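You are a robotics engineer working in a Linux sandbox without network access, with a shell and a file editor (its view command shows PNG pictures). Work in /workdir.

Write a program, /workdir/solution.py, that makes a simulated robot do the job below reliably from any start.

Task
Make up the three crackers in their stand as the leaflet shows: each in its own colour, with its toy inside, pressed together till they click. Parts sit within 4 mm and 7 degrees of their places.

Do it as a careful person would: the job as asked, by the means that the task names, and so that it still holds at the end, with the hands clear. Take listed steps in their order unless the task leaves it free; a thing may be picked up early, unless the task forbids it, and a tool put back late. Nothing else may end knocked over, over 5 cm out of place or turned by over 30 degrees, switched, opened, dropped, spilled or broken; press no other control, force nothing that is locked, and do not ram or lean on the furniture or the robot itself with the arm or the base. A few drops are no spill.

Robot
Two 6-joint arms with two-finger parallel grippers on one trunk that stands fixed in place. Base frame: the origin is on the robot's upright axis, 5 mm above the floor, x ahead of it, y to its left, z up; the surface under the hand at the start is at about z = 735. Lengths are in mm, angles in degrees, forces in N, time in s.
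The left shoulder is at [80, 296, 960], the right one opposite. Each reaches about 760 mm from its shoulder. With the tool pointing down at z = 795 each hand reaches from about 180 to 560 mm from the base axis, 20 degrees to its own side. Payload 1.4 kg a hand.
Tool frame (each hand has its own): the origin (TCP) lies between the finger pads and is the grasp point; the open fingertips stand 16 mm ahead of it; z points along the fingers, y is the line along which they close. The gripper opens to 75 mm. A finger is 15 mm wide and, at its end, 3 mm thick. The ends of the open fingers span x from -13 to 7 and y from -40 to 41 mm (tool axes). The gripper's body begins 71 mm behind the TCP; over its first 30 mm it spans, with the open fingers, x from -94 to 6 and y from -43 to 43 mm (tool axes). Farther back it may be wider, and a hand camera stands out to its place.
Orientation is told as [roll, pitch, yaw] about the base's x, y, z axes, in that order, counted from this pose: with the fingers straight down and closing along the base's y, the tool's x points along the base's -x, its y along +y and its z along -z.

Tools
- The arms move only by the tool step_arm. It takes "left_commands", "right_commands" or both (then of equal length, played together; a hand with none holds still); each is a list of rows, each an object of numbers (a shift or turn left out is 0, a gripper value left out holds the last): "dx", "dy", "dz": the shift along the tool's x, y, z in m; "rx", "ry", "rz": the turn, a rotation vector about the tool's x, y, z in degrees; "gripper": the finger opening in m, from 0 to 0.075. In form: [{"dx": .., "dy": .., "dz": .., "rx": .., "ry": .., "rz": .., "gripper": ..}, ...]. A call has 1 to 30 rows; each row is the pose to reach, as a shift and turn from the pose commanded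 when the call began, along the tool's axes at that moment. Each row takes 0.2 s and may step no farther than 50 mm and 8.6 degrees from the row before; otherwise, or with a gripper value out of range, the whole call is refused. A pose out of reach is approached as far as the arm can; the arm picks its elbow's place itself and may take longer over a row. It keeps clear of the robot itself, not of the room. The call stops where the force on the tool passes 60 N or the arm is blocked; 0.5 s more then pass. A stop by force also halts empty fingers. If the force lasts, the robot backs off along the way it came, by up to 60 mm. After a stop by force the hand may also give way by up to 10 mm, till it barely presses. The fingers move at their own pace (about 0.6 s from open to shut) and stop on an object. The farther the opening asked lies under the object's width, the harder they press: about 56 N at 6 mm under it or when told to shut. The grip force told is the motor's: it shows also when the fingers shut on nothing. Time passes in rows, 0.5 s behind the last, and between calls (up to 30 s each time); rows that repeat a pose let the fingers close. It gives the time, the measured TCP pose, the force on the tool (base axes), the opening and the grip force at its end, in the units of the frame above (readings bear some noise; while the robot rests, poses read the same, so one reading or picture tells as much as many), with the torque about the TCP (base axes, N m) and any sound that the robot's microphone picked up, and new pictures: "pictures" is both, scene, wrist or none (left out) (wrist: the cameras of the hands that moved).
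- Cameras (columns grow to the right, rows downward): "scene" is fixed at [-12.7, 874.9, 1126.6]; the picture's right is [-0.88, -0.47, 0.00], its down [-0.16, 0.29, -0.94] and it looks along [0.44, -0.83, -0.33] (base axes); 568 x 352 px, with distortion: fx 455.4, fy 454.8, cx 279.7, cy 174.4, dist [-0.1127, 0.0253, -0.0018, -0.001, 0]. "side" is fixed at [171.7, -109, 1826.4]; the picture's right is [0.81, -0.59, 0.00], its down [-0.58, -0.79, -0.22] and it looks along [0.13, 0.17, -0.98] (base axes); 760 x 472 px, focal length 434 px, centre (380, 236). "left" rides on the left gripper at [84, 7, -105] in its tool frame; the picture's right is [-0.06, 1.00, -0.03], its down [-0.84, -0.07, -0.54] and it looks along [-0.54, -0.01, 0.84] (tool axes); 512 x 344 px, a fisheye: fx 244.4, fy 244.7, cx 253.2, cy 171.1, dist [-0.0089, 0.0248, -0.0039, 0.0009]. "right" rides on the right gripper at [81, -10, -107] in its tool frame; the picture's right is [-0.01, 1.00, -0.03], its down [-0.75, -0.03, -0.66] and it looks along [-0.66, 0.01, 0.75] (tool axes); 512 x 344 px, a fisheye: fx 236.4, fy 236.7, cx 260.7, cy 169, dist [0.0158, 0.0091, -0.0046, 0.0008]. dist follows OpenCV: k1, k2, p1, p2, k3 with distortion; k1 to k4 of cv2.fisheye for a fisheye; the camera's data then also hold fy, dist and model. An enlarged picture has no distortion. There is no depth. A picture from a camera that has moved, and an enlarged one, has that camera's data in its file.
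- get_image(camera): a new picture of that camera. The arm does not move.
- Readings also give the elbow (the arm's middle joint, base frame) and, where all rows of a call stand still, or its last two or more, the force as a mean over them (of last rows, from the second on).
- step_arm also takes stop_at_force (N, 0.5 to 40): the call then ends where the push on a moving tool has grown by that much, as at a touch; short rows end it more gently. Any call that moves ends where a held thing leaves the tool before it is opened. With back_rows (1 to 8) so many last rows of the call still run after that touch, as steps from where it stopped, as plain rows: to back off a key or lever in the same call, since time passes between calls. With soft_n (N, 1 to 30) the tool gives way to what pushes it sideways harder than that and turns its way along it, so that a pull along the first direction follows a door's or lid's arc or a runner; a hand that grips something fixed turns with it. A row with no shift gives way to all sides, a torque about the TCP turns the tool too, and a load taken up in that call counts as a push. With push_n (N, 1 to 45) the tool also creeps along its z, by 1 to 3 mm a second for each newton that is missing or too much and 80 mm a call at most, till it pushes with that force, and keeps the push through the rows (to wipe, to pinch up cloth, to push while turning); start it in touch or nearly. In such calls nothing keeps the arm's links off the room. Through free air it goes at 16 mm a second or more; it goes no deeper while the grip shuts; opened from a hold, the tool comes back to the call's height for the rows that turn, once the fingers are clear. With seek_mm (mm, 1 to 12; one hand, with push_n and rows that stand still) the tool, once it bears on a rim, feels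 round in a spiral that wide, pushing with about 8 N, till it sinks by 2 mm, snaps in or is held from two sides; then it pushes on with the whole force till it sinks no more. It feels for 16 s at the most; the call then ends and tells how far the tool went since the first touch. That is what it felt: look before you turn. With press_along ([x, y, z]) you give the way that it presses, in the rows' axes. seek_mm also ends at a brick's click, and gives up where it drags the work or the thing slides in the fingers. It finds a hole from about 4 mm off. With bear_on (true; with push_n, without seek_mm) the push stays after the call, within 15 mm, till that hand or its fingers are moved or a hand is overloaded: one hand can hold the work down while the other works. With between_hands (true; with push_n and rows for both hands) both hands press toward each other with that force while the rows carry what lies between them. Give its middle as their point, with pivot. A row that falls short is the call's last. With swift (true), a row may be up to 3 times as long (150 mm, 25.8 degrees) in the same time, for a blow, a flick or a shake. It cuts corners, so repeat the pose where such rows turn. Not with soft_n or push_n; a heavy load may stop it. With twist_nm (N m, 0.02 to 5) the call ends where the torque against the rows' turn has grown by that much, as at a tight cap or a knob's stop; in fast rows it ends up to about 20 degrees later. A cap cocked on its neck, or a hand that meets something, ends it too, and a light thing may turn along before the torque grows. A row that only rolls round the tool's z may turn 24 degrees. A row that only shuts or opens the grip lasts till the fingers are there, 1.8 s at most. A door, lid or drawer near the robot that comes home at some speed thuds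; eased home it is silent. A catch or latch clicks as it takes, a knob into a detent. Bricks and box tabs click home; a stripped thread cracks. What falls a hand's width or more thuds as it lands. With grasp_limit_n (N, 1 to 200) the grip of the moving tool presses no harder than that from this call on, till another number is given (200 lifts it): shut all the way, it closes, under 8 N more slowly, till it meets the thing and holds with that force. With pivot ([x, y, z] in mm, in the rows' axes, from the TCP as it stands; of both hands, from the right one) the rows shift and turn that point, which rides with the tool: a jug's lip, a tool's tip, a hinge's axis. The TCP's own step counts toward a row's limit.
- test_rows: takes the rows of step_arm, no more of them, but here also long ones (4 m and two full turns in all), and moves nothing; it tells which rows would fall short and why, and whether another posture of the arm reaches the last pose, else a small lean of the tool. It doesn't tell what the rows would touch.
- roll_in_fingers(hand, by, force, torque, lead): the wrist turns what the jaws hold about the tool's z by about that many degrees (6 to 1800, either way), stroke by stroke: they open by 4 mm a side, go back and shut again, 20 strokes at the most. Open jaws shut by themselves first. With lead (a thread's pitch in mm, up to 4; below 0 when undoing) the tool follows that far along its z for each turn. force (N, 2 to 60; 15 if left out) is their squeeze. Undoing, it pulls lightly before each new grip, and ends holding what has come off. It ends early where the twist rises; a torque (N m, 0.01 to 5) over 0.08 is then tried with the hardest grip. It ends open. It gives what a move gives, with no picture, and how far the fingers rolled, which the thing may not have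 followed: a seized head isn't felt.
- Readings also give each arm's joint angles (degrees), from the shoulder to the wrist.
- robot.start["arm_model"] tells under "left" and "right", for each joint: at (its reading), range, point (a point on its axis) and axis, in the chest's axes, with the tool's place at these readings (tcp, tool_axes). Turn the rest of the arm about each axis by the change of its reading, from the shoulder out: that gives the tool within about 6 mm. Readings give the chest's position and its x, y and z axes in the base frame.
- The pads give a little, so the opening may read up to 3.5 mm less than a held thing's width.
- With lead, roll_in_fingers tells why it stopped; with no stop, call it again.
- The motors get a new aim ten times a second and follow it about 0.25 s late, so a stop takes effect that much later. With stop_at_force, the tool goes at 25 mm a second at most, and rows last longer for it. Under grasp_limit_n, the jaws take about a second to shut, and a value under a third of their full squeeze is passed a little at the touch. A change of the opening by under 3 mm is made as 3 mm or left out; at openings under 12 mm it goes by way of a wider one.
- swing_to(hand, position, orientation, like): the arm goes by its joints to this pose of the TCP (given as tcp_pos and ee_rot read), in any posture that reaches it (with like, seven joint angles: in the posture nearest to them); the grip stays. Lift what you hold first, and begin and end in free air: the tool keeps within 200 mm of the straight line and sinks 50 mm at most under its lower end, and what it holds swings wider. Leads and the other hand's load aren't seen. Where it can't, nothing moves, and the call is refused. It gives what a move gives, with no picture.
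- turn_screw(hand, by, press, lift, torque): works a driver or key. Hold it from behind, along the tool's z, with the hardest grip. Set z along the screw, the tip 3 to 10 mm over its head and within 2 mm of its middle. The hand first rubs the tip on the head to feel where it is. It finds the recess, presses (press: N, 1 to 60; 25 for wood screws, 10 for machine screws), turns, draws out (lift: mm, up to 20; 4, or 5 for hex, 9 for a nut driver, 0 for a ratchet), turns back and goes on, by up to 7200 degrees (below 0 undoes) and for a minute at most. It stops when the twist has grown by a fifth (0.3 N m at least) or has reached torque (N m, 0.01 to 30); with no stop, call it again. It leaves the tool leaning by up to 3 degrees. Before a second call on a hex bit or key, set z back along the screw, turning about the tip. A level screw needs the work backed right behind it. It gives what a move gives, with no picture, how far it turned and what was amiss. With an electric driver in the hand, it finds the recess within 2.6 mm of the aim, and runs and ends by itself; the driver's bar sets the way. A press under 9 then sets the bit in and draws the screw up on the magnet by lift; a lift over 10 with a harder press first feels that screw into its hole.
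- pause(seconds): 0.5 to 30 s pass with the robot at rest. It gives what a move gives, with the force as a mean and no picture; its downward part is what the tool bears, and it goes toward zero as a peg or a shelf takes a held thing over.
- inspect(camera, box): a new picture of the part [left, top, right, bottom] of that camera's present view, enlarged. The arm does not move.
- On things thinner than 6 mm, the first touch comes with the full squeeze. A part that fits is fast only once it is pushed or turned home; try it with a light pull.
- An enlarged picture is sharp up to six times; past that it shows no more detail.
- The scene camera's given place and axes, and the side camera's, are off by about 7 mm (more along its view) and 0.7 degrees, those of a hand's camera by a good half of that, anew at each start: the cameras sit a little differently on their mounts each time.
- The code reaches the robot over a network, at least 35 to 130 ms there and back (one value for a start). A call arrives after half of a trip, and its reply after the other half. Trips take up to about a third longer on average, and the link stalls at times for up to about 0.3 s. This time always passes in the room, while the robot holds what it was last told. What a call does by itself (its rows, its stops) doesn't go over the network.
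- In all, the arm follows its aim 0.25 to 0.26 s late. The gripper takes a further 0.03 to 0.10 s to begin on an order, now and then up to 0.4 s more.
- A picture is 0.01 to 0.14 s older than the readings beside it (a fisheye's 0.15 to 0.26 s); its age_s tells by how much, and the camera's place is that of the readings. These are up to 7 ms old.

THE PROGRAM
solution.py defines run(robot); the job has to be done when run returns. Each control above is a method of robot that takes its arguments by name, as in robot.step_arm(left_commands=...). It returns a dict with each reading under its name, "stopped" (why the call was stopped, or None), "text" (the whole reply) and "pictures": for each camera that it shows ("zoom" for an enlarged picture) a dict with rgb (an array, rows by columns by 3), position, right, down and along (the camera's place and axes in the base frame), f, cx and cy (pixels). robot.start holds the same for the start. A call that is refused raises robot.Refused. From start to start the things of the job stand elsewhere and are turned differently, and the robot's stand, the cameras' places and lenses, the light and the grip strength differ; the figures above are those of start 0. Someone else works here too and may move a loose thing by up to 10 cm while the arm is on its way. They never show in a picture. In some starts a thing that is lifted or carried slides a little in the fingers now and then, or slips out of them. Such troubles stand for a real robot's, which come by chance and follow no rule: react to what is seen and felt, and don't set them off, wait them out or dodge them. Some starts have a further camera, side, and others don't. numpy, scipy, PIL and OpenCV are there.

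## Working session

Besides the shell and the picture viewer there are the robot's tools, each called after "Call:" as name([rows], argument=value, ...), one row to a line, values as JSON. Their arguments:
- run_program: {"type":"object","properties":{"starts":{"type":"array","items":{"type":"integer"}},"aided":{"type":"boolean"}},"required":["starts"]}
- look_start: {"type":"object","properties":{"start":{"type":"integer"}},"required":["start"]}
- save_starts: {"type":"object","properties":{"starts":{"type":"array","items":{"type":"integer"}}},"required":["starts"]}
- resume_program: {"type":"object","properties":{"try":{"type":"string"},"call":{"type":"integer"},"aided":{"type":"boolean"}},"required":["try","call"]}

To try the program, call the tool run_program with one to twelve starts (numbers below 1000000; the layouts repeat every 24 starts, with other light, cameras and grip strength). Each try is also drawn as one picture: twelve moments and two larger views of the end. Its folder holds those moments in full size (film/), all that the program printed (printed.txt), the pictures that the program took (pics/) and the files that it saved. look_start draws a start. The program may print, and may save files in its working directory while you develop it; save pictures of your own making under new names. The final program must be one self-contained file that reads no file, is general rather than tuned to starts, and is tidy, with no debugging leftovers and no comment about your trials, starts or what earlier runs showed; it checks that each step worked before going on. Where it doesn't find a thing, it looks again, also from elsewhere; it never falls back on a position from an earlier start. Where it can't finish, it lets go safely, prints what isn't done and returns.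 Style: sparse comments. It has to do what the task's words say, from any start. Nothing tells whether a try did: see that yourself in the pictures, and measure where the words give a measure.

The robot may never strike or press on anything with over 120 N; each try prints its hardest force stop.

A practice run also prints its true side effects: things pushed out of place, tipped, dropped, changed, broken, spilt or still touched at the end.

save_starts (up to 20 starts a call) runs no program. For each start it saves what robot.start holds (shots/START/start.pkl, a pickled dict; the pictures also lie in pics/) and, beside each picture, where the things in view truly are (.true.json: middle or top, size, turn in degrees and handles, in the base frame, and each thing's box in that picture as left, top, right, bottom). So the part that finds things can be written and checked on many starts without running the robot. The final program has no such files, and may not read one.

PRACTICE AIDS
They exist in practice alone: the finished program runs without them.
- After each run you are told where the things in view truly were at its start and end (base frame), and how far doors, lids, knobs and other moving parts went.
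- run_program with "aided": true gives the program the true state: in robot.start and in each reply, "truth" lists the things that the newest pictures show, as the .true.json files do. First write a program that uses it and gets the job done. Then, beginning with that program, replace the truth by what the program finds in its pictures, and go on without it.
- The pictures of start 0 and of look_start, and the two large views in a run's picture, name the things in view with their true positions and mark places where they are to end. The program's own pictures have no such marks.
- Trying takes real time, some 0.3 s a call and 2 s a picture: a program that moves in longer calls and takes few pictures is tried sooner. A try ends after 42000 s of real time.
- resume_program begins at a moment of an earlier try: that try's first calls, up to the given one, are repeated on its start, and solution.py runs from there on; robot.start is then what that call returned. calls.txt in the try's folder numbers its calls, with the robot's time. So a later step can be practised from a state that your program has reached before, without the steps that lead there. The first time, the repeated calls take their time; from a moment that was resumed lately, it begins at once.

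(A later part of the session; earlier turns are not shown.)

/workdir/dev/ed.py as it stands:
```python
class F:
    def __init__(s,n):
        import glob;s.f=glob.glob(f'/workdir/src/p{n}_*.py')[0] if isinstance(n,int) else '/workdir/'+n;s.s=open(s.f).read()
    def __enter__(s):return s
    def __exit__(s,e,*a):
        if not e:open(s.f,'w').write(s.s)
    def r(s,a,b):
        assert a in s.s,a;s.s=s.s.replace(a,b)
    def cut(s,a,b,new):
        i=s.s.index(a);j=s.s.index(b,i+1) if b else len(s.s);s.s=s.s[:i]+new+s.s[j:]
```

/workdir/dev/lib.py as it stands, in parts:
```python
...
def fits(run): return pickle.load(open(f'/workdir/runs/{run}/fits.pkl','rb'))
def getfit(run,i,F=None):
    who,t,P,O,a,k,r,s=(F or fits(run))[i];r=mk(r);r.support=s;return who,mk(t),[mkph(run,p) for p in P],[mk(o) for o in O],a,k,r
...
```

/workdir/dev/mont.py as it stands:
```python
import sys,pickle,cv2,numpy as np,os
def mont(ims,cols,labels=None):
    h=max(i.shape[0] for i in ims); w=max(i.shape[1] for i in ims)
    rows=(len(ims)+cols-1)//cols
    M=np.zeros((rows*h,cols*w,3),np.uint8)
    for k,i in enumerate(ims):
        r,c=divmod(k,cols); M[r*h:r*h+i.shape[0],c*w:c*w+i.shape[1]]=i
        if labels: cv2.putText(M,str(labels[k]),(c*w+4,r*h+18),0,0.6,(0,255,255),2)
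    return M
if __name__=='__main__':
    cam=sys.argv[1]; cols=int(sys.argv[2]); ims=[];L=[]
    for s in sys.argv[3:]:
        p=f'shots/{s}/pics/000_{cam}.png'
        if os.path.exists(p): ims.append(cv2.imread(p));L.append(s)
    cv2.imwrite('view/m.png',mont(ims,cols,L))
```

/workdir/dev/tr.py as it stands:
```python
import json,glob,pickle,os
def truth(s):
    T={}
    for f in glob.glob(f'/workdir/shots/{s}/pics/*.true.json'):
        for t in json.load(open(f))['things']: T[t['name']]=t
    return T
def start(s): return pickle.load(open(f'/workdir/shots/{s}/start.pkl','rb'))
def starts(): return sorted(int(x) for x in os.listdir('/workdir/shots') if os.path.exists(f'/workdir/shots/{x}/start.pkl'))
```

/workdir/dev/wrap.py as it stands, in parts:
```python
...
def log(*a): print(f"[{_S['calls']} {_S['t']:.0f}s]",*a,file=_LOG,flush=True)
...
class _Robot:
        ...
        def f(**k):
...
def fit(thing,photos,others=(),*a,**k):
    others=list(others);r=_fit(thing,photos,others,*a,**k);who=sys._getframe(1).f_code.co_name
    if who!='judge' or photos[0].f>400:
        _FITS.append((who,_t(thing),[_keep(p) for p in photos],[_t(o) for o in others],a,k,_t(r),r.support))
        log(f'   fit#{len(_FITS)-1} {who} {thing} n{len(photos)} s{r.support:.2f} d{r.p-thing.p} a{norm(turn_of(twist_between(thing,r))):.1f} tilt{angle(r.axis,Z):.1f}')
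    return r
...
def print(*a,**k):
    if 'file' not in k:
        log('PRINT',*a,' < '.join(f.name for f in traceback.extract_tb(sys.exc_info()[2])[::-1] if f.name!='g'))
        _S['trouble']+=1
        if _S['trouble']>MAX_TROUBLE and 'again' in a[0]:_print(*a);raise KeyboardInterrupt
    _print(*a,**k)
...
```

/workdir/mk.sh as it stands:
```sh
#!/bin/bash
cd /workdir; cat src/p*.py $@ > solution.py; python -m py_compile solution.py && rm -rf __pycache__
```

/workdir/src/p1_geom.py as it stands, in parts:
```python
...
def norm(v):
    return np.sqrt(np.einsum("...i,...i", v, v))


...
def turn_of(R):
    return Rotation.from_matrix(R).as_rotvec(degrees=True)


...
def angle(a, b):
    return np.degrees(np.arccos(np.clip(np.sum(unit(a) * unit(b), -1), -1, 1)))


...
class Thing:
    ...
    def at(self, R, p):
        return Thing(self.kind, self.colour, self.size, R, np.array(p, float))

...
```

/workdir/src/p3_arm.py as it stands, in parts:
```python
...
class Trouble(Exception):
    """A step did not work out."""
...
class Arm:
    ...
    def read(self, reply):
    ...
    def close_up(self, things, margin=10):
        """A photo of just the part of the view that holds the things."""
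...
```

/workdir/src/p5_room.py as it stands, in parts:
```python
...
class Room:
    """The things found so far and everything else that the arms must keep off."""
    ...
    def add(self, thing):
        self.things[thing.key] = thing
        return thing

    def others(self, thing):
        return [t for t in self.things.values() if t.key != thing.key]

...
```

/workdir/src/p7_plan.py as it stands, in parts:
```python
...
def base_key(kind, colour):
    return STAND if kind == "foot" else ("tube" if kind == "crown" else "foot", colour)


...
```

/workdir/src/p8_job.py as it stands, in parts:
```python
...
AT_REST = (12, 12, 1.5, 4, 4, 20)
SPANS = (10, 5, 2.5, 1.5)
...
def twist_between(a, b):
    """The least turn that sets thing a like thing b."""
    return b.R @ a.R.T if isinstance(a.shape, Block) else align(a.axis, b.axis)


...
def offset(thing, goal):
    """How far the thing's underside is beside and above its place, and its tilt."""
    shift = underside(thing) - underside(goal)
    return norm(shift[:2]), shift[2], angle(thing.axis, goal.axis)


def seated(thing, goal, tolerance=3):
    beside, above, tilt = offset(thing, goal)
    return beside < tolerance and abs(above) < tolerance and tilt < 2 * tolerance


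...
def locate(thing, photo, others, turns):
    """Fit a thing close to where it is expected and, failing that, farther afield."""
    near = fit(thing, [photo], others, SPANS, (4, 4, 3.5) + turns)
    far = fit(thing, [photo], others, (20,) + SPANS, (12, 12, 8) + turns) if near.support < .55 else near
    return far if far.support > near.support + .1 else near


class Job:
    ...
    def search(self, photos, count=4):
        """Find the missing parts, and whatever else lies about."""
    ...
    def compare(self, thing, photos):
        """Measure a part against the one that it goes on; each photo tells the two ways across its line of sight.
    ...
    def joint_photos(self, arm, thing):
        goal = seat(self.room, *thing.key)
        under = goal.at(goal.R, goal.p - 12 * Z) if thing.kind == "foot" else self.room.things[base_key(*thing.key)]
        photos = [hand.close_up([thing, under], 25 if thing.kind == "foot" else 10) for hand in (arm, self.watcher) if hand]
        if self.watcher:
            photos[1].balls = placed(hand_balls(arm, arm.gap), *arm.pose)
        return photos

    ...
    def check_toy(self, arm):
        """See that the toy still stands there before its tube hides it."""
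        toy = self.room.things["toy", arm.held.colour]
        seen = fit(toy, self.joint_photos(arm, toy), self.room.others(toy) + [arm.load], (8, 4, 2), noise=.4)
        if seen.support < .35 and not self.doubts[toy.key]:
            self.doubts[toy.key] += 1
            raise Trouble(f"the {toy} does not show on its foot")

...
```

```bash
cd /workdir/dev && grep -n "GRASP\|PRINT\|TOY\|CHECK\|TAMP\|check_toy\|SOUND" ../runs/024_start74/log.txt | cut -c1-170 | sed -n 1,90p; cat ty.py; python ty.py 024 020
```

```text
60:[88 170s] == GRASP green foot left cost 4.0 final True lean 21 open 62
94:[134 237s]   CHECK green foot True clicked False TRUE [-0.2 -0.2 -0. ] tilt 0 base [409.0, -60.0, 761.0] 0
96:[136 247s] == GRASP blue foot left cost 4.1 final True lean 11 open 62
136:[191 320s]   CHECK blue foot True clicked False TRUE [-0.8 -0.1 -0. ] tilt 0 base [409.0, -60.0, 761.0] 0
138:[193 329s] == GRASP red foot left cost 4.3 final True lean 30 open 62
191:[259 404s]   CHECK red foot True clicked False TRUE [ 0.4 -0.4 -0. ] tilt 0 base [409.0, -60.0, 761.0] 0
193:[261 414s] == GRASP toadstool right cost 4.5 final True lean 1 open 42
227:[305 474s]   CHECK toadstool True clicked False TRUE [ 0.   0.  -0.3] tilt 0 base [323.0, -54.0, 791.0] 0
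228:[306 481s] TOY blue [0. 0. 0.]
230:[307 486s] == GRASP bell right cost 4.7 final True lean 9 open 42
272:[354 542s]   CHECK bell True clicked False TRUE [-1.   0.  -0.5] tilt 0 base [408.0, -66.0, 791.0] 0
273:[355 547s] TOY green [-1.  0.  0.]
275:[356 551s] == GRASP die right cost 22.6 final False lean 1 open 27
283:[374 581s] == GRASP die right cost 15.6 final True lean 20 open 38
342:[440 650s]   CHECK die True clicked False TRUE [ 0.  0. -0.] tilt 0 base [493.0, -78.0, 791.0] 0
343:[441 655s] TOY red [0. 0. 0.]
345:[442 660s] == GRASP red tube left cost 6.2 final True lean 31 open 62
355:[462 703s]    fit#269 check_toy die n2 s1.00 d[-0.4 -0.3 -0.7] a2.1 tilt0.3
386:[491 728s]   CHECK red tube False clicked False TRUE [0.  1.  1.4] tilt 0 base [492.0, -78.0, 791.0] 0
388:[493 736s] == TAMP red tube
395:[518 768s] TOY green [-2.  2.  0.]
397:[519 769s] TOY blue [-1.  2.  0.]
399:[520 770s] TOY red [-1.  2.  0.]
402:[522 772s] TOY green [-2.  4.  0.]
403:[522 772s] SOUND heard: snap
416:[534 784s]   CHECK red tube True clicked True TRUE [0.  0.  0.4] tilt 0 base [493.0, -78.0, 791.0] 0
418:[536 794s] == GRASP blue tube left cost 8.1 final True lean 19 open 55
420:[539 812s] PRINT Looking again: the blue tube is not where it was. grasp < step < work
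450:[610 934s] == GRASP blue tube left cost 10.9 final True lean 14 open 62
460:[632 978s]    fit#336 check_toy toadstool n2 s0.99 d[0.3 2.5 1.1] a0.6 tilt0.6
507:[692 1032s] TOY blue [-1.  4.  0.]
513:[696 1035s]   CHECK blue tube False clicked False TRUE [0.  0.  1.4] tilt 0 base [323.0, -54.0, 791.0] 0
515:[698 1045s] == TAMP blue tube
526:[727 1079s] SOUND heard: snap
539:[739 1091s]   CHECK blue tube True clicked True TRUE [0.  0.  0.4] tilt 0 base [323.0, -53.0, 791.0] 0
541:[741 1100s] == GRASP green tube left cost 14.7 final True lean 28 open 55
551:[760 1130s]    fit#392 check_toy bell n2 s0.96 d[-2.5  3.2 -0.5] a1.1 tilt1.1
582:[787 1153s]   CHECK green tube False clicked False TRUE [0.  0.  1.4] tilt 0 base [408.0, -66.0, 791.0] 0
584:[789 1161s] == TAMP green tube
595:[816 1194s] SOUND heard: snap
608:[828 1206s]   CHECK green tube True clicked True TRUE [0.  0.  0.4] tilt 0 base [408.0, -66.0, 791.0] 0
610:[830 1214s] == GRASP blue crown right cost 6.0 final True lean 31 open 62
650:[881 1285s]   CHECK blue crown False clicked False TRUE [ 0.  -1.   1.4] tilt 0 base [323.0, -53.0, 855.0] 0
652:[883 1293s] == TAMP blue crown
660:[902 1317s] TOY blue [-1.  2.  0.]
663:[904 1319s] SOUND heard: snap
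676:[916 1331s]   CHECK blue crown True clicked True TRUE [ 0.   0.  -0.6] tilt 0 base [323.0, -53.0, 855.0] 0
678:[918 1339s] == GRASP green crown right cost 5.8 final True lean 31 open 62
712:[961 1396s]   CHECK green crown False clicked False TRUE [0.  0.  1.4] tilt 0 base [408.0, -66.0, 855.0] 0
714:[963 1405s] == TAMP green crown
724:[982 1431s] SOUND heard: snap
737:[994 1443s]   CHECK green crown True clicked True TRUE [ 0.   0.  -0.6] tilt 0 base [408.0, -66.0, 855.0] 0
739:[996 1452s] == GRASP red crown right cost 6.2 final True lean 41 open 62
791:[1072 1541s]   CHECK red crown False clicked False TRUE [0.  0.  1.4] tilt 0 base [493.0, -78.0, 855.0] 0
793:[1074 1550s] == TAMP red crown
802:[1089 1571s] SOUND heard: snap
816:[1102 1584s]   CHECK red crown True clicked True TRUE [ 0.   0.  -0.6] tilt 0 base [493.0, -77.0, 855.0] 0
817:[1104 1593s] PRINT All three crackers are made up. 
import sys,glob,re,numpy as np
for f in sorted(g for a in sys.argv[1:] for g in glob.glob(f'/workdir/runs/{a}*/log.txt')):
    o=[];last={};L=open(f).read().split('\n')
    for i,l in enumerate(L):
        if m:=re.search(r'== (\w)\w+ (\w)\w* (\w\w)',l):act=''.join(m.groups())
        if m:=re.search(r'TOY (\w)\w+ \[(.*)\]',l):
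            v=np.array(m[2].split(),float)
            if m[1] in last and np.hypot(*v[:2])>2.1:
                nx=next(x for x in L[i:] if 'TOY' not in x and 'fit#' not in x and 'SOUND' not in x);o.append(f'{act}:{nx.split()[2]}:{m[1]}{np.hypot(*v[:2]):.1f}')
            last[m[1]]=v
    print(f[14:25],*o)
020_start53
020_start57 Gbtu:ease:b2.8
020_start61
020_start62 Trtu:press:r2.2
020_start63
020_start64
020_start65
020_start66
020_start67 Ggtu:ease:g2.2 Ggtu:ease:g2.8
020_start68
020_start69 Ggcr:ease:g2.2
020_start70 Grtu:ease:r2.2 Gbtu:ease:b2.2
024_start53
024_start66 Trtu:press:r2.8 Trcr:TEXT:r2.8 Trcr:RESYNC:r2.2 Trcr:PRINT:r3.6 Trcr:TEXT:r2.8 Trcr:STOPPED:r2.8
024_start72
024_start73
024_start74 Trtu:press:g2.8 Trtu:press:b2.2 Trtu:press:r2.2 Trtu:press:g4.5 Gbtu:final:b4.1 Tbcr:press:b2.2
024_start75 Grtu:sight:r2.2
024_start77
024_start78 Gdri:grasped:b2.2
024_start79
024_start80
024_start81
```

```bash
cd /workdir/dev && sed -n '388,416p;495,513p' ../runs/024_start74/log.txt | cut -c1-170; grep -n "def " lib.py
```

```text
[493 736s] == TAMP red tube
[497 747s]    fit#294 touch red tube n1 s0.93 d[ 0.1 -0.  -0.7] a0.1 tilt0.1
[502 752s]    fit#295 touch red tube n1 s0.92 d[-0.4  0.6 -0.1] a0.0 tilt0.0
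[511 761s]    fit#296 touch red tube n1 s0.93 d[ 0.5  0.2 -0.1] a0.3 tilt0.3
[517 767s]    fit#297 touch red tube n1 s0.94 d[-0.3  0.4 -0.2] a0.3 tilt0.1
[517 767s]   touched [0.9 0.  1.2]
[517 767s]   tamping right lean 20 [26.2 43.6 59.1 60.2  3.8 17.6]
[518 768s] TOY green [-2.  2.  0.]
[518 768s]   press 3 [ 1.2 -0.1 -0.6] tilt 0.3 F [2.7 1.7 6.5] gap 39.2
[519 769s] TOY blue [-1.  2.  0.]
[519 769s]   press 6 [ 1.4 -0.5 -0.4] tilt 0.6 F [1.9 1.9 8.2] gap 39.2
[520 770s] TOY red [-1.  2.  0.]
[520 770s]   press 9 [ 1.  -0.5 -0.4] tilt 0.3 F [-1.5 -0.4  8.6] gap 39.2
[521 771s]   press 12 [ 1.4 -0.2 -0. ] tilt 0.3 F [-1.6  0.2 12.3] gap 39.2
[522 772s] TOY green [-2.  4.  0.]
[522 772s] SOUND heard: snap
[522 772s]   press 15 [ 1.3 -0.2 -1. ] tilt 0.2 F [ 0.5  0.2 14.9] gap 39.2
[523 773s]   press 18 [ 1.4 -0.  -0.8] tilt 0.3 F [-0.4  0.2 18.3] gap 39.2
[524 774s]   press 21 [ 1.2 -0.3 -0.7] tilt 0.4 F [-0.8  0.2 22.5] gap 39.2
[525 775s]   press 15 [ 0.9 -0.2 -1.3] tilt 0.3 F [-2.1 -0.9 15.8] gap 39.2
[526 776s]   press 8 [ 0.6 -0.4 -1.8] tilt 0.2 F [-0.1 -0.3 11.4] gap 39.2
[527 777s]   press 3 [-0.5 -0.5 -1.9] tilt 0.2 F [-4.2 -0.8  3.2] gap 39.2
[528 778s]   press 0 [-0.4 -0.1 -2.4] tilt 0.2 F [-2.6 -2.5  0.8] gap 39.2
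[534 784s]    fit#298 locate red tube n1 s0.88 d[-0.2  1.   0.4] a0.2 tilt0.2
[534 784s]    fit#299 locate red foot n1 s0.88 d[ 0.4  1.3 -0.5] a0.0 tilt0.1
[534 784s]    fit#300 locate red tube n1 s0.96 d[2.8 0.6 0.3] a0.2 tilt0.2
[534 784s]    fit#301 locate red foot n1 s0.84 d[ 2.8  1.2 -0.2] a0.0 tilt0.1
[534 784s]   final [0.1 0.4 0.1]
[534 784s]   CHECK red tube True clicked True TRUE [0.  0.  0.4] tilt 0 base [493.0, -78.0, 791.0] 0
[687 1026s]    fit#364 locate blue foot n1 s0.80 d[ 0.8  0.4 -0.5] a0.0 tilt0.3
[687 1026s]    fit#365 locate blue tube n1 s0.90 d[-2.3  1.2  1.3] a0.1 tilt1.3
[687 1026s]    fit#366 locate blue foot n1 s0.75 d[-0.5 -0.4  0.6] a0.0 tilt0.2
[687 1026s]   sight [ 0.7 10.   1.4] [-0.2  0.5  9.9] TRUE [0.  1.  9.4] tilt 2 base [323.0, -54.0, 791.0] 0 lean 80 watch [285.  30.  59.]
[688 1029s]   ease 3.0 [1.6 2.2 1. ] out -1.6 F [-2.9  0.   1.4]
[691 1030s]    fit#367 feel blue tube n1 s0.84 d[-0.1  0.  -0. ] a0.2 tilt1.1
[691 1030s]    fit#368 locate blue tube n1 s0.84 d[0.1 0.1 0. ] a0.1 tilt1.1
[691 1030s]    fit#369 locate blue foot n1 s0.50 d[ 1.8  2.4 -0.6] a0.0 tilt0.3
[691 1030s]    fit#370 locate blue foot n1 s0.33 d[ 1.1 -1.7 -1.6] a0.0 tilt0.3
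[691 1030s]    fit#371 locate blue tube n1 s0.82 d[-0.5 -0.6  1.8] a0.8 tilt0.3
[691 1030s]    fit#372 locate blue foot n1 s0.67 d[-0.5 -0.5  0.3] a0.0 tilt0.2
[691 1030s]   sight [1.  2.6 0.9] [-0.4 -0.3  2.6] TRUE [0.  0.  2.4] tilt 1 base [322.0, -53.0, 791.0] 1 lean 80 watch [286.  30.  62.]
[692 1032s] TOY blue [-1.  4.  0.]
[696 1035s]    fit#373 locate blue tube n1 s0.86 d[-1.  -0.2  2.6] a0.1 tilt0.1
[696 1035s]    fit#374 locate blue foot n1 s0.75 d[-0.5 -0.1 -0.2] a0.0 tilt0.2
[696 1035s]    fit#375 locate blue tube n1 s0.86 d[-2.1  0.1  3. ] a0.4 tilt0.4
[696 1035s]    fit#376 locate blue foot n1 s0.58 d[-0.9 -0.6  0.1] a0.0 tilt0.3
[696 1035s]   final [0.3 1.4 0.1]
[696 1035s]   CHECK blue tube False clicked False TRUE [0.  0.  1.4] tilt 0 base [323.0, -54.0, 791.0] 0
6:def draw(ph,things,span=None,others=()):
13:def show(ims,cols,sc=1,labels=None,name='m'):
17:    def __init__(s,run): s.L=pickle.load(open(f'/workdir/runs/{run}/log.pkl','rb'));s.start=s.L[0][2]
18:    def inspect(s,**k): return s.cur
19:def replay(run):
29:def tname(kind,c): return 'cracker stand' if kind=='stand' else {'red':'wooden die','green':'little brass bell','blue':'toy toadstool'}[c] if kind=='toy' else f'{c} cracker {kind}'
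31:def tthings(T,k,c):
34:def cached(s):
40:def crop(ph,p,r,n=96,img=None):
44:def mk(t): return Thing(*t)
45:def mkph(run,d):
47:def fits(run): return pickle.load(open(f'/workdir/runs/{run}/fits.pkl','rb'))
48:def getfit(run,i,F=None):
50:def state(run,n):
55:def survey(run):
60:def first_photos(run):
```

```bash
cd /workdir/dev && cat > /tmp/e.py <<'EOF'
from ed import F
with F(8) as f:
    f.r('''def locate(thing, photo, others, turns):
    """Fit a thing close to where it is expected and, failing that, farther afield."""
    near = fit(thing, [photo], others, SPANS, (4, 4, 3.5) + turns)
    far = fit(thing, [photo], others, (20,) + SPANS, (12, 12, 8) + turns) if near.support < .55 else near
''','''def locate(thing, photo, others, loose=AT_REST, enough=.8):
    """Fit a thing close to where it is expected and, failing that, farther afield."""
    near = fit(thing, [photo], others, SPANS, loose)
    far = fit(thing, [photo], others, (20,) + SPANS, (12, 12, 8) + loose[3:]) if near.support < enough else near
''')
    f.r('top = locate(thing, photo, others, (2, 2, 2))','top = locate(thing, photo, others, (4, 4, 3.5, 2, 2, 2), .55)')
    f.r('+ [top], (.3, .3, .7))','+ [top], (4, 4, 3.5, .3, .3, .7), .55)')
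    f.r('seen = fit(thing, [arm.close_up([thing])], room.others(thing), SPANS, AT_REST)','seen = locate(thing, arm.close_up([thing]), room.others(thing))')
    f.r('thing = fit(thing, [arm.close_up([thing])], self.room.others(thing), SPANS, AT_REST)','thing = locate(thing, arm.close_up([thing]), self.room.others(thing))')
    f.r('if norm(seen.p - thing.p) > 7 or','if norm(seen.p - thing.p) > 4 + 3 * room.mishaps[thing.key] or')
EOF
PYTHONPATH=. python /tmp/e.py; sed -n 44,66p lib.py; cat > /tmp/t.py <<'EOF'
from lib import *
run='024_start72';F=fits(run)
for i in (12,138,210,237,306,319):
    g=getfit(run,i,F)
    who,t,ph,o=g[:4]
    r=locate(t,ph[0],o);print(i,t,r.support,(r.p-t.p).round(1),t.p.round(),angle(r.axis,Z))
EOF
PYTHONPATH=. python /tmp/t.py
```

```text
def mk(t): return Thing(*t)
def mkph(run,d):
    im=cv2.imread(f'/workdir/runs/{run}/p{d["id"]:03d}.png',-1);p=Photo.__new__(Photo);p.rgb=im[:,:,2::-1].copy();p.free=im[:,:,3]>230;p.__dict__.update(d);return p
def fits(run): return pickle.load(open(f'/workdir/runs/{run}/fits.pkl','rb'))
def getfit(run,i,F=None):
    who,t,P,O,a,k,r,s=(F or fits(run))[i];r=mk(r);r.support=s;return who,mk(t),[mkph(run,p) for p in P],[mk(o) for o in O],a,k,r
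def state(run,n):
    d=pickle.load(open(f'/workdir/runs/{run}/state{n:02d}.pkl','rb'));arms=[]
    for v in d['arms']:a=Arm.__new__(Arm);a.__dict__.update(v);a.held=a.held and mk(a.held);a.errors=np.vstack([a.errors,np.zeros((2,6))])[:7];arms.append(a)
    room=Room(arms);room.__dict__.update(d['room']);[room.add(mk(t)) for t in d['things']];job=Job.__new__(Job);job.arms,job.room,job.done=arms,room,d['done'];job.clicked=d.get('clicked',set());job.sounds=set();job.click_force=12;job.doubts=dict.fromkeys(PARTS,0);job.watcher=None
    return job,[mkph(run,p) for p in d['photos']]
def survey(run):
    A,P=pickle.load(open(f'/workdir/runs/{run}/survey.pkl','rb'));arms=[];photos=[]
    for v in A:a=Arm.__new__(Arm);a.__dict__.update(v);arms.append(a)
    for v in P:p=Photo.__new__(Photo);p.__dict__.update(v);p.arm=arms[v['arm']=='right'];photos.append(p)
    return arms,photos
def first_photos(run):
    import json
    job,_=state(run,1);arms=job.arms;photos=[];last={}
    for a in arms:a.errors=USUAL_ERRORS.copy();a.white=np.full(3,180,np.float32);a.strain=np.zeros(6)
    for i,f in enumerate(sorted(glob.glob(f'/workdir/runs/{run}/pics/0??_zoom.json'))[:18]):
        d=json.load(open(f));d['rgb']=cv2.imread(f[:-4]+'png')[:,:,::-1].copy();ph=Photo(d);a=arms[i%2]
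        R=ph.R@a.mount[0].T;ph.q=joints_for(a.hand,R,ph.p-R@a.mount[1]);ph.slack=-np.sign(ph.q[0]-last.get(a.hand,-10 if a.hand=='left' else -20));last[a.hand]=ph.q[0]Traceback (most recent call last):
  File "/tmp/t.py", line 1, in <module>
    from lib import *
  File "/workdir/dev/lib.py", line 3, in <module>
    for _f in sorted(glob.glob('/workdir/src/p*.py')): exec(compile(open(_f).read(),_f,'exec'))
                                                       ~~~~^^^^^^^^^^^^^^^^^^^^^^^^^^^^^^^^^^^^
  File "/workdir/src/p1_geom.py", line 8, in <module>
    import cv2
ModuleNotFoundError: No module named 'cv2'
```

```bash
cd /workdir/dev && echo $PYTHONPATH; cp /tmp/t.py t_tmp.py && python t_tmp.py
```

```text
12 blue foot 0.07650273224043716 [1.2 7.3 0.1] [432. 459. 775.] 14.870621430943071
138 bell 0.9230769230769231 [-6.9  1.  -6.4] [ 577. -156.  762.] 0.5944421291490112
210 bell 0.9370629370629371 [-7.6  2.4 -7.9] [ 577. -157.  764.] 0.8307552993099924
237 bell 0.9264705882352942 [-6.5  1.5 -8.1] [ 577. -157.  764.] 0.7817635148530265
306 bell 0.9310344827586207 [-6.3  3.4 -7. ] [ 578. -157.  763.] 0.8174042406348664
319 bell 0.9020979020979021 [-7.5  1.7 -6.7] [ 578. -157.  763.] 0.5763458816176208
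```

```bash
cd /workdir/dev && cat > t_tmp.py <<'EOF'
from lib import *
import sys
for d in sorted(glob.glob('/workdir/runs/02[04]_start*')):
    run=d.split('/')[-1]
    try:F=fits(run)
    except Exception:continue
    L=open(d+'/log.txt').read().split('\n');out=[]
    for i,f in enumerate(F):
        if f[0]!='check_toy':continue
        who,t,ph,o=getfit(run,i,F)[:4]
        job=Job.__new__(Job);job.room=Room([]);job.room.size=t.size;job.done=set();job.arms=[]
        for x in o+[t]:job.room.add(x)
        m=job.compare(t,ph)
        n=next(k for k,l in enumerate(L) if f'fit#{i} ' in l)
        tr=[re.search(r'TOY \w+ \[(.*)\]',l)[1] for l in L[:n] if 'TOY '+t.colour in l]
        v=np.array(tr[-1].split(),float)[:2] if tr else None
        out.append(f"{str(t)[:3]} "+("None" if not m else "%.1f %.1f %.0f"%offset(*m))+f" ({norm(v):.1f})")
    print(run,' | '.join(out))
EOF
time python t_tmp.py
```

```text
020_start53 
020_start57 die 0.2 0.2 0 (1.0) | toa 0.7 0.1 0 (0.0) | bel 1.1 0.4 0 (1.0)
020_start61 toa 0.5 -0.2 0 (0.0) | bel 0.6 0.4 0 (1.0) | die 0.7 0.3 0 (1.0)
020_start62 bel 1.2 0.3 0 (1.0) | toa 1.0 0.1 0 (1.0) | die 0.3 -0.2 0 (1.4)
020_start63 bel 1.0 0.4 0 (1.0) | toa 0.4 0.1 0 (1.4) | die 1.6 0.2 0 (1.4)
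020_start64 die 0.4 0.2 0 (1.4) | toa 0.9 0.2 0 (0.0) | bel 0.2 0.4 0 (0.0)
020_start65 toa 0.7 0.0 0 (1.0) | die 0.7 0.1 0 (0.0) | bel 0.4 0.3 0 (1.0)
020_start66 
020_start67 bel 0.9 0.3 0 (1.0) | die 0.7 0.1 0 (1.0) | toa 0.9 0.2 0 (1.0)
020_start68 bel 0.5 0.3 0 (1.0) | toa 0.8 0.1 0 (1.0) | die 0.5 0.2 0 (1.4)
020_start69 die 1.7 -0.9 0 (1.0) | bel 1.0 0.3 0 (1.0) | toa 0.6 -0.4 0 (0.0)
020_start70 die 0.8 0.1 0 (1.0) | die 1.3 -0.1 1 (1.0) | bel 1.0 0.3 0 (1.4) | toa 1.1 0.1 0 (1.4)
024_start53 bel 0.9 0.7 1 (1.0) | toa 0.8 0.0 0 (1.0) | die 1.3 0.1 0 (1.4)
024_start66 die 1.8 0.2 0 (2.0) | toa 0.6 -0.0 0 (1.0) | bel 0.4 0.5 1 (0.0)
024_start72 
024_start73 die 0.8 0.2 0 (1.0) | toa 0.5 -0.0 0 (0.0) | bel 1.6 0.4 0 (1.4)
024_start74 die 1.0 0.1 1 (0.0) | toa 2.9 0.0 0 (2.2) | bel 3.8 0.4 1 (4.5)
024_start75 toa 0.4 -0.0 1 (1.0) | die 0.5 -0.1 0 (0.0)
024_start77 bel 0.9 0.5 0 (1.0) | toa 0.8 -0.1 0 (1.0) | die 0.4 0.1 0 (0.0)
024_start78 bel 0.8 0.3 0 (1.0) | die 1.0 -0.2 0 (1.4) | toa 1.8 0.2 0 (2.2)
024_start79 bel 0.5 0.4 0 (0.0) | die 0.7 0.2 0 (0.0) | toa 0.4 0.2 0 (1.4)
024_start80 toa 0.5 0.1 0 (1.4) | bel 0.2 0.4 1 (0.0) | die 1.1 -0.4 1 (1.0)
024_start81 toa 1.1 0.2 0 (1.0) | die 0.7 0.1 1 (0.0) | bel 1.7 0.1 0 (2.2)
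real	0m19.160s
user	0m18.898s
sys	0m0.152s
```

```bash
cd /workdir/dev && cat > /tmp/e.py <<'EOF'
from ed import F
with F(8) as f:
    f.r('''        twist = twist_between(thing, room.add(seen))
        if norm(seen.p - thing.p) > 4 + 3 * room.mishaps[thing.key] or norm(turn_of(twist)) > 12:
            return False
''','''        twist = twist_between(thing, room.add(seen))
        if norm((seen.p - thing.p)[:2]) > 4 + 3 * room.mishaps[thing.key] or norm(turn_of(twist)) > 12:
            seen.p[2] = thing.p[2] - thing.stature + seen.stature
            return False
''')
    f.r('''                if seen and key in self.done and seated(seen, goal, 4.5 if goal.kind == "toy" else 7):
''','''                if seen and key in self.done and seated(goal.at(goal.R, seen.p) if str(goal) == "die" else seen, goal, 8):
''')
    f.cut('    def check_toy','    def insert','''    def check_toy(self, arm):
        """See that the toy still stands in its place before its tube hides it."""
        toy = self.room.things["toy", arm.held.colour]
        measured = self.compare(toy, self.joint_photos(arm, toy), [arm.load])
        if not (measured and seated(*measured) or self.doubts[toy.key]):
            self.doubts[toy.key] += 1
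            if measured:
                self.done.discard(toy.key)
            raise Trouble(f"the {toy} does not show in its place")

''')
    f.r('def compare(self, thing, photos):','def compare(self, thing, photos, in_front=()):')
    f.r('base, others = room.things[base_key(*thing.key)], room.others(thing)\n','base, others = room.things[base_key(*thing.key)], [*room.others(thing), *in_front]\n')
    f.r('''            force += 3
            if force == steady + 3 and norm(''','''            last, force = force, force + (6 if force < 12 else 3)
            if steady == last and norm(''')
EOF
PYTHONPATH=. python /tmp/e.py; cat ed.py; grep -n "def check_toy" -A14 ../src/p8_job.py; grep -n "def at" -A5 ../src/p1_geom.py; cat mock.py | head -80
```

```text
class F:
    def __init__(s,n):
        import glob;s.f=glob.glob(f'/workdir/src/p{n}_*.py')[0] if isinstance(n,int) else '/workdir/'+n;s.s=open(s.f).read()
    def __enter__(s):return s
    def __exit__(s,e,*a):
        if not e:open(s.f,'w').write(s.s)
    def r(s,a,b):
        assert a in s.s,a;s.s=s.s.replace(a,b)
    def cut(s,a,b,new):
        i=s.s.index(a);j=s.s.index(b,i+1) if b else len(s.s);s.s=s.s[:i]+new+s.s[j:]
379:    def check_toy(self, arm):
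380-        """See that the toy still stands in its place before its tube hides it."""
381-        toy = self.room.things["toy", arm.held.colour]
382-        measured = self.compare(toy, self.joint_photos(arm, toy), [arm.load])
383-        if not (measured and seated(*measured) or self.doubts[toy.key]):
384-            self.doubts[toy.key] += 1
385-            if measured:
386-                self.done.discard(toy.key)
387-            raise Trouble(f"the {toy} does not show in its place")
388-
389-    def insert(self, arm, goal):
390-        """Line the held part up and ease it down, anew whenever it lands on the rim."""
391-        depth, rest = DEPTH[goal.kind] * goal.size, 3 if goal.kind in PUSH_FITS else -.6
392-        for attempt in range(7):
393-            self.lower(arm, goal, depth + 7, 1.2)
369:    def at(self, R, p):
370-        return Thing(self.kind, self.colour, self.size, R, np.array(p, float))
371-
372-    @property
373-    def axis(self):
374-        return self.R[:, 2]
import lib
from lib import *
import tr,traceback,collections
from t_plan import wedge
class Mock:
    class Refused(Exception):pass
    def __init__(s,n):
        s.start=tr.start(n);s.d={k:v for k,v in s.start.items() if k!='pictures'};s.d['stopped']=None;s.n=0;s.ph=0;s.t=0
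        s.P={h:(Rotation.from_euler('xyz',s.d[h+'_ee_rot'],degrees=True).as_matrix()@DOWN,np.array(s.d[h+'_tcp_pos'])) for h in SIDE}
    def swing_to(s,**k):return dict(s.d)
    def step_arm(s,**k):
        s.n+=1;h='left' if 'left_commands' in k else 'right';rows=k[h+'_commands'];r=rows[-1];R,p=s.P[h];s.t+=.6+.2*len(rows)
        R,p=s.P[h]=R@turn([r['rx'],r['ry'],r['rz']]),p+R@[r['dx'],r['dy'],r['dz']]*1000;a=joints_for(h,R,p);g=SIDE[h]
        s.d.update({h+'_tcp_pos':p,h+'_ee_rot':Rotation.from_matrix(R@DOWN).as_euler('xyz',degrees=True),h+'_joint angles':[g*a[0],a[1],0,a[2],a[3],90+g*a[4],g*a[5]],'text':''})
        if 'gripper' in r:s.d[h+'_finger_gap']=r['gripper']*1000 or (44 if k.get('grasp_limit_n',0)>SQUEEZE['toy'] else 20)
        return dict(s.d)
    def inspect(s,**k):
        s.ph+=1;return {'pictures':{'zoom':dict(rgb=np.zeros((32,32,3),np.uint8),f=20,cx=16,cy=16,right=X,down=Y,along=Z,position=X)}}
def ffit(t,*a,**k):t=t.at(t.R,t.p);t.support=t.merit=.9;return t
lib.fit=lib.judge=ffit;lib.FRICTION*=.01
def press(s,*a,**k):s.sounds.add('click')
Arm.press=press
def truth(n):
    if n==12:return cached(36)[3]
    return tr.truth(n)
def setup(n):
    if ':' in n:
        run,k=n.split(':');old,_=state(run,int(k));rb=Mock(0);job=Job(rb);job.done=old.done;job.room.__dict__.update({k:v for k,v in vars(old.room).items() if k!='arms'});job.park(*job.arms);return rb,job
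    n=int(n)
    T=truth(n);rb=Mock(n if n!=12 else 0);job=Job(rb);room=job.room;b=T['cracker board']
    room.floor=b['foot_top_z'][1];room.mat=spin(Z,b['yaw'])[:2,:2],np.array(b['centre'][:2]),np.array(b['size'][:2])/2
    room.leaflets=[wedge(T['cracker leaflet'],room.floor)] if 'cracker leaflet' in T else []
    for k in KEYS:
        t=tthings(T,*k)[int(os.environ.get('FLIP',0))*-1];room.add(t);room.size=t.size
    return rb,job
if __name__=='__main__':
  for n in sys.argv[1:]:
    rb,job=setup(n);t0=time.time();out=[]
    G=job.grasp;S=job.sight
    def grasp(p):out.append(f'{p.thing.colour[0]}{p.thing.kind[:2]}{p.cost:.0f}'+'*'*(not p.final));return G(p)
    def sight(a):
        if not job.watcher:out[-1]+='!'
        return S(a)
    H=job.press_home
    def ph(a,t):
        out[-1]+='T'*int(norm((jacobian(a.hand,a.joints,top_of(t))[:,2]*36*57.3/STIFFNESS)[3:])/10);return H(a,t)
    job.grasp=grasp;job.sight=sight;job.press_home=ph
    sg=min(job.room.clearance(a,placed(hand_balls(a,75),*a.forward(np.linspace(u,v,12)))).min() for a in job.arms[:0] for u,v in zip(mirrored(a,SURVEY),mirrored(a,SURVEY)[1:])) if 0 else 0
    RT=job.room.route
    def route(a,g,o):
        try:return RT(a,g,o)
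        except Trouble:
            out.append("NOWAY");del job.room.route;pickle.dump((job.room,a,g,o),open(f"/tmp/noway{n}.pkl","wb"));raise
    job.room.route=route
    try:
        for _ in range(32):
            if len(job.done)<12:job.step();job.park(*job.arms)
    except Exception as e:out.append(traceback.format_exc()[-500:] if not isinstance(e,Trouble) else str(e)+str([f.name for f in traceback.extract_tb(e.__traceback__)][1:]))
    print(n,len(job.done),'cpu %.0f calls %d t %.0f'%(time.time()-t0,rb.n,rb.t),' '.join(out),flush=True)
```

```bash
cd /workdir/dev && (timeout 400 python mock.py 3 & timeout 400 python mock.py 9; wait); cd .. && ./mk.sh dev/wrap.py
```

```text
3 12 cpu 83 calls 373 t 718 rfo4 gfo4 bfo4 gto4 bto4 rto16 btu6 rtu5 gtu7 gcr6 rcr7 bcr9
9 12 cpu 102 calls 377 t 734 rfo4 gfo4 bfo4 gto4 rto8 bto16 btu7 rtu8 gtu10 gcr8 bcr8T rcr9
```

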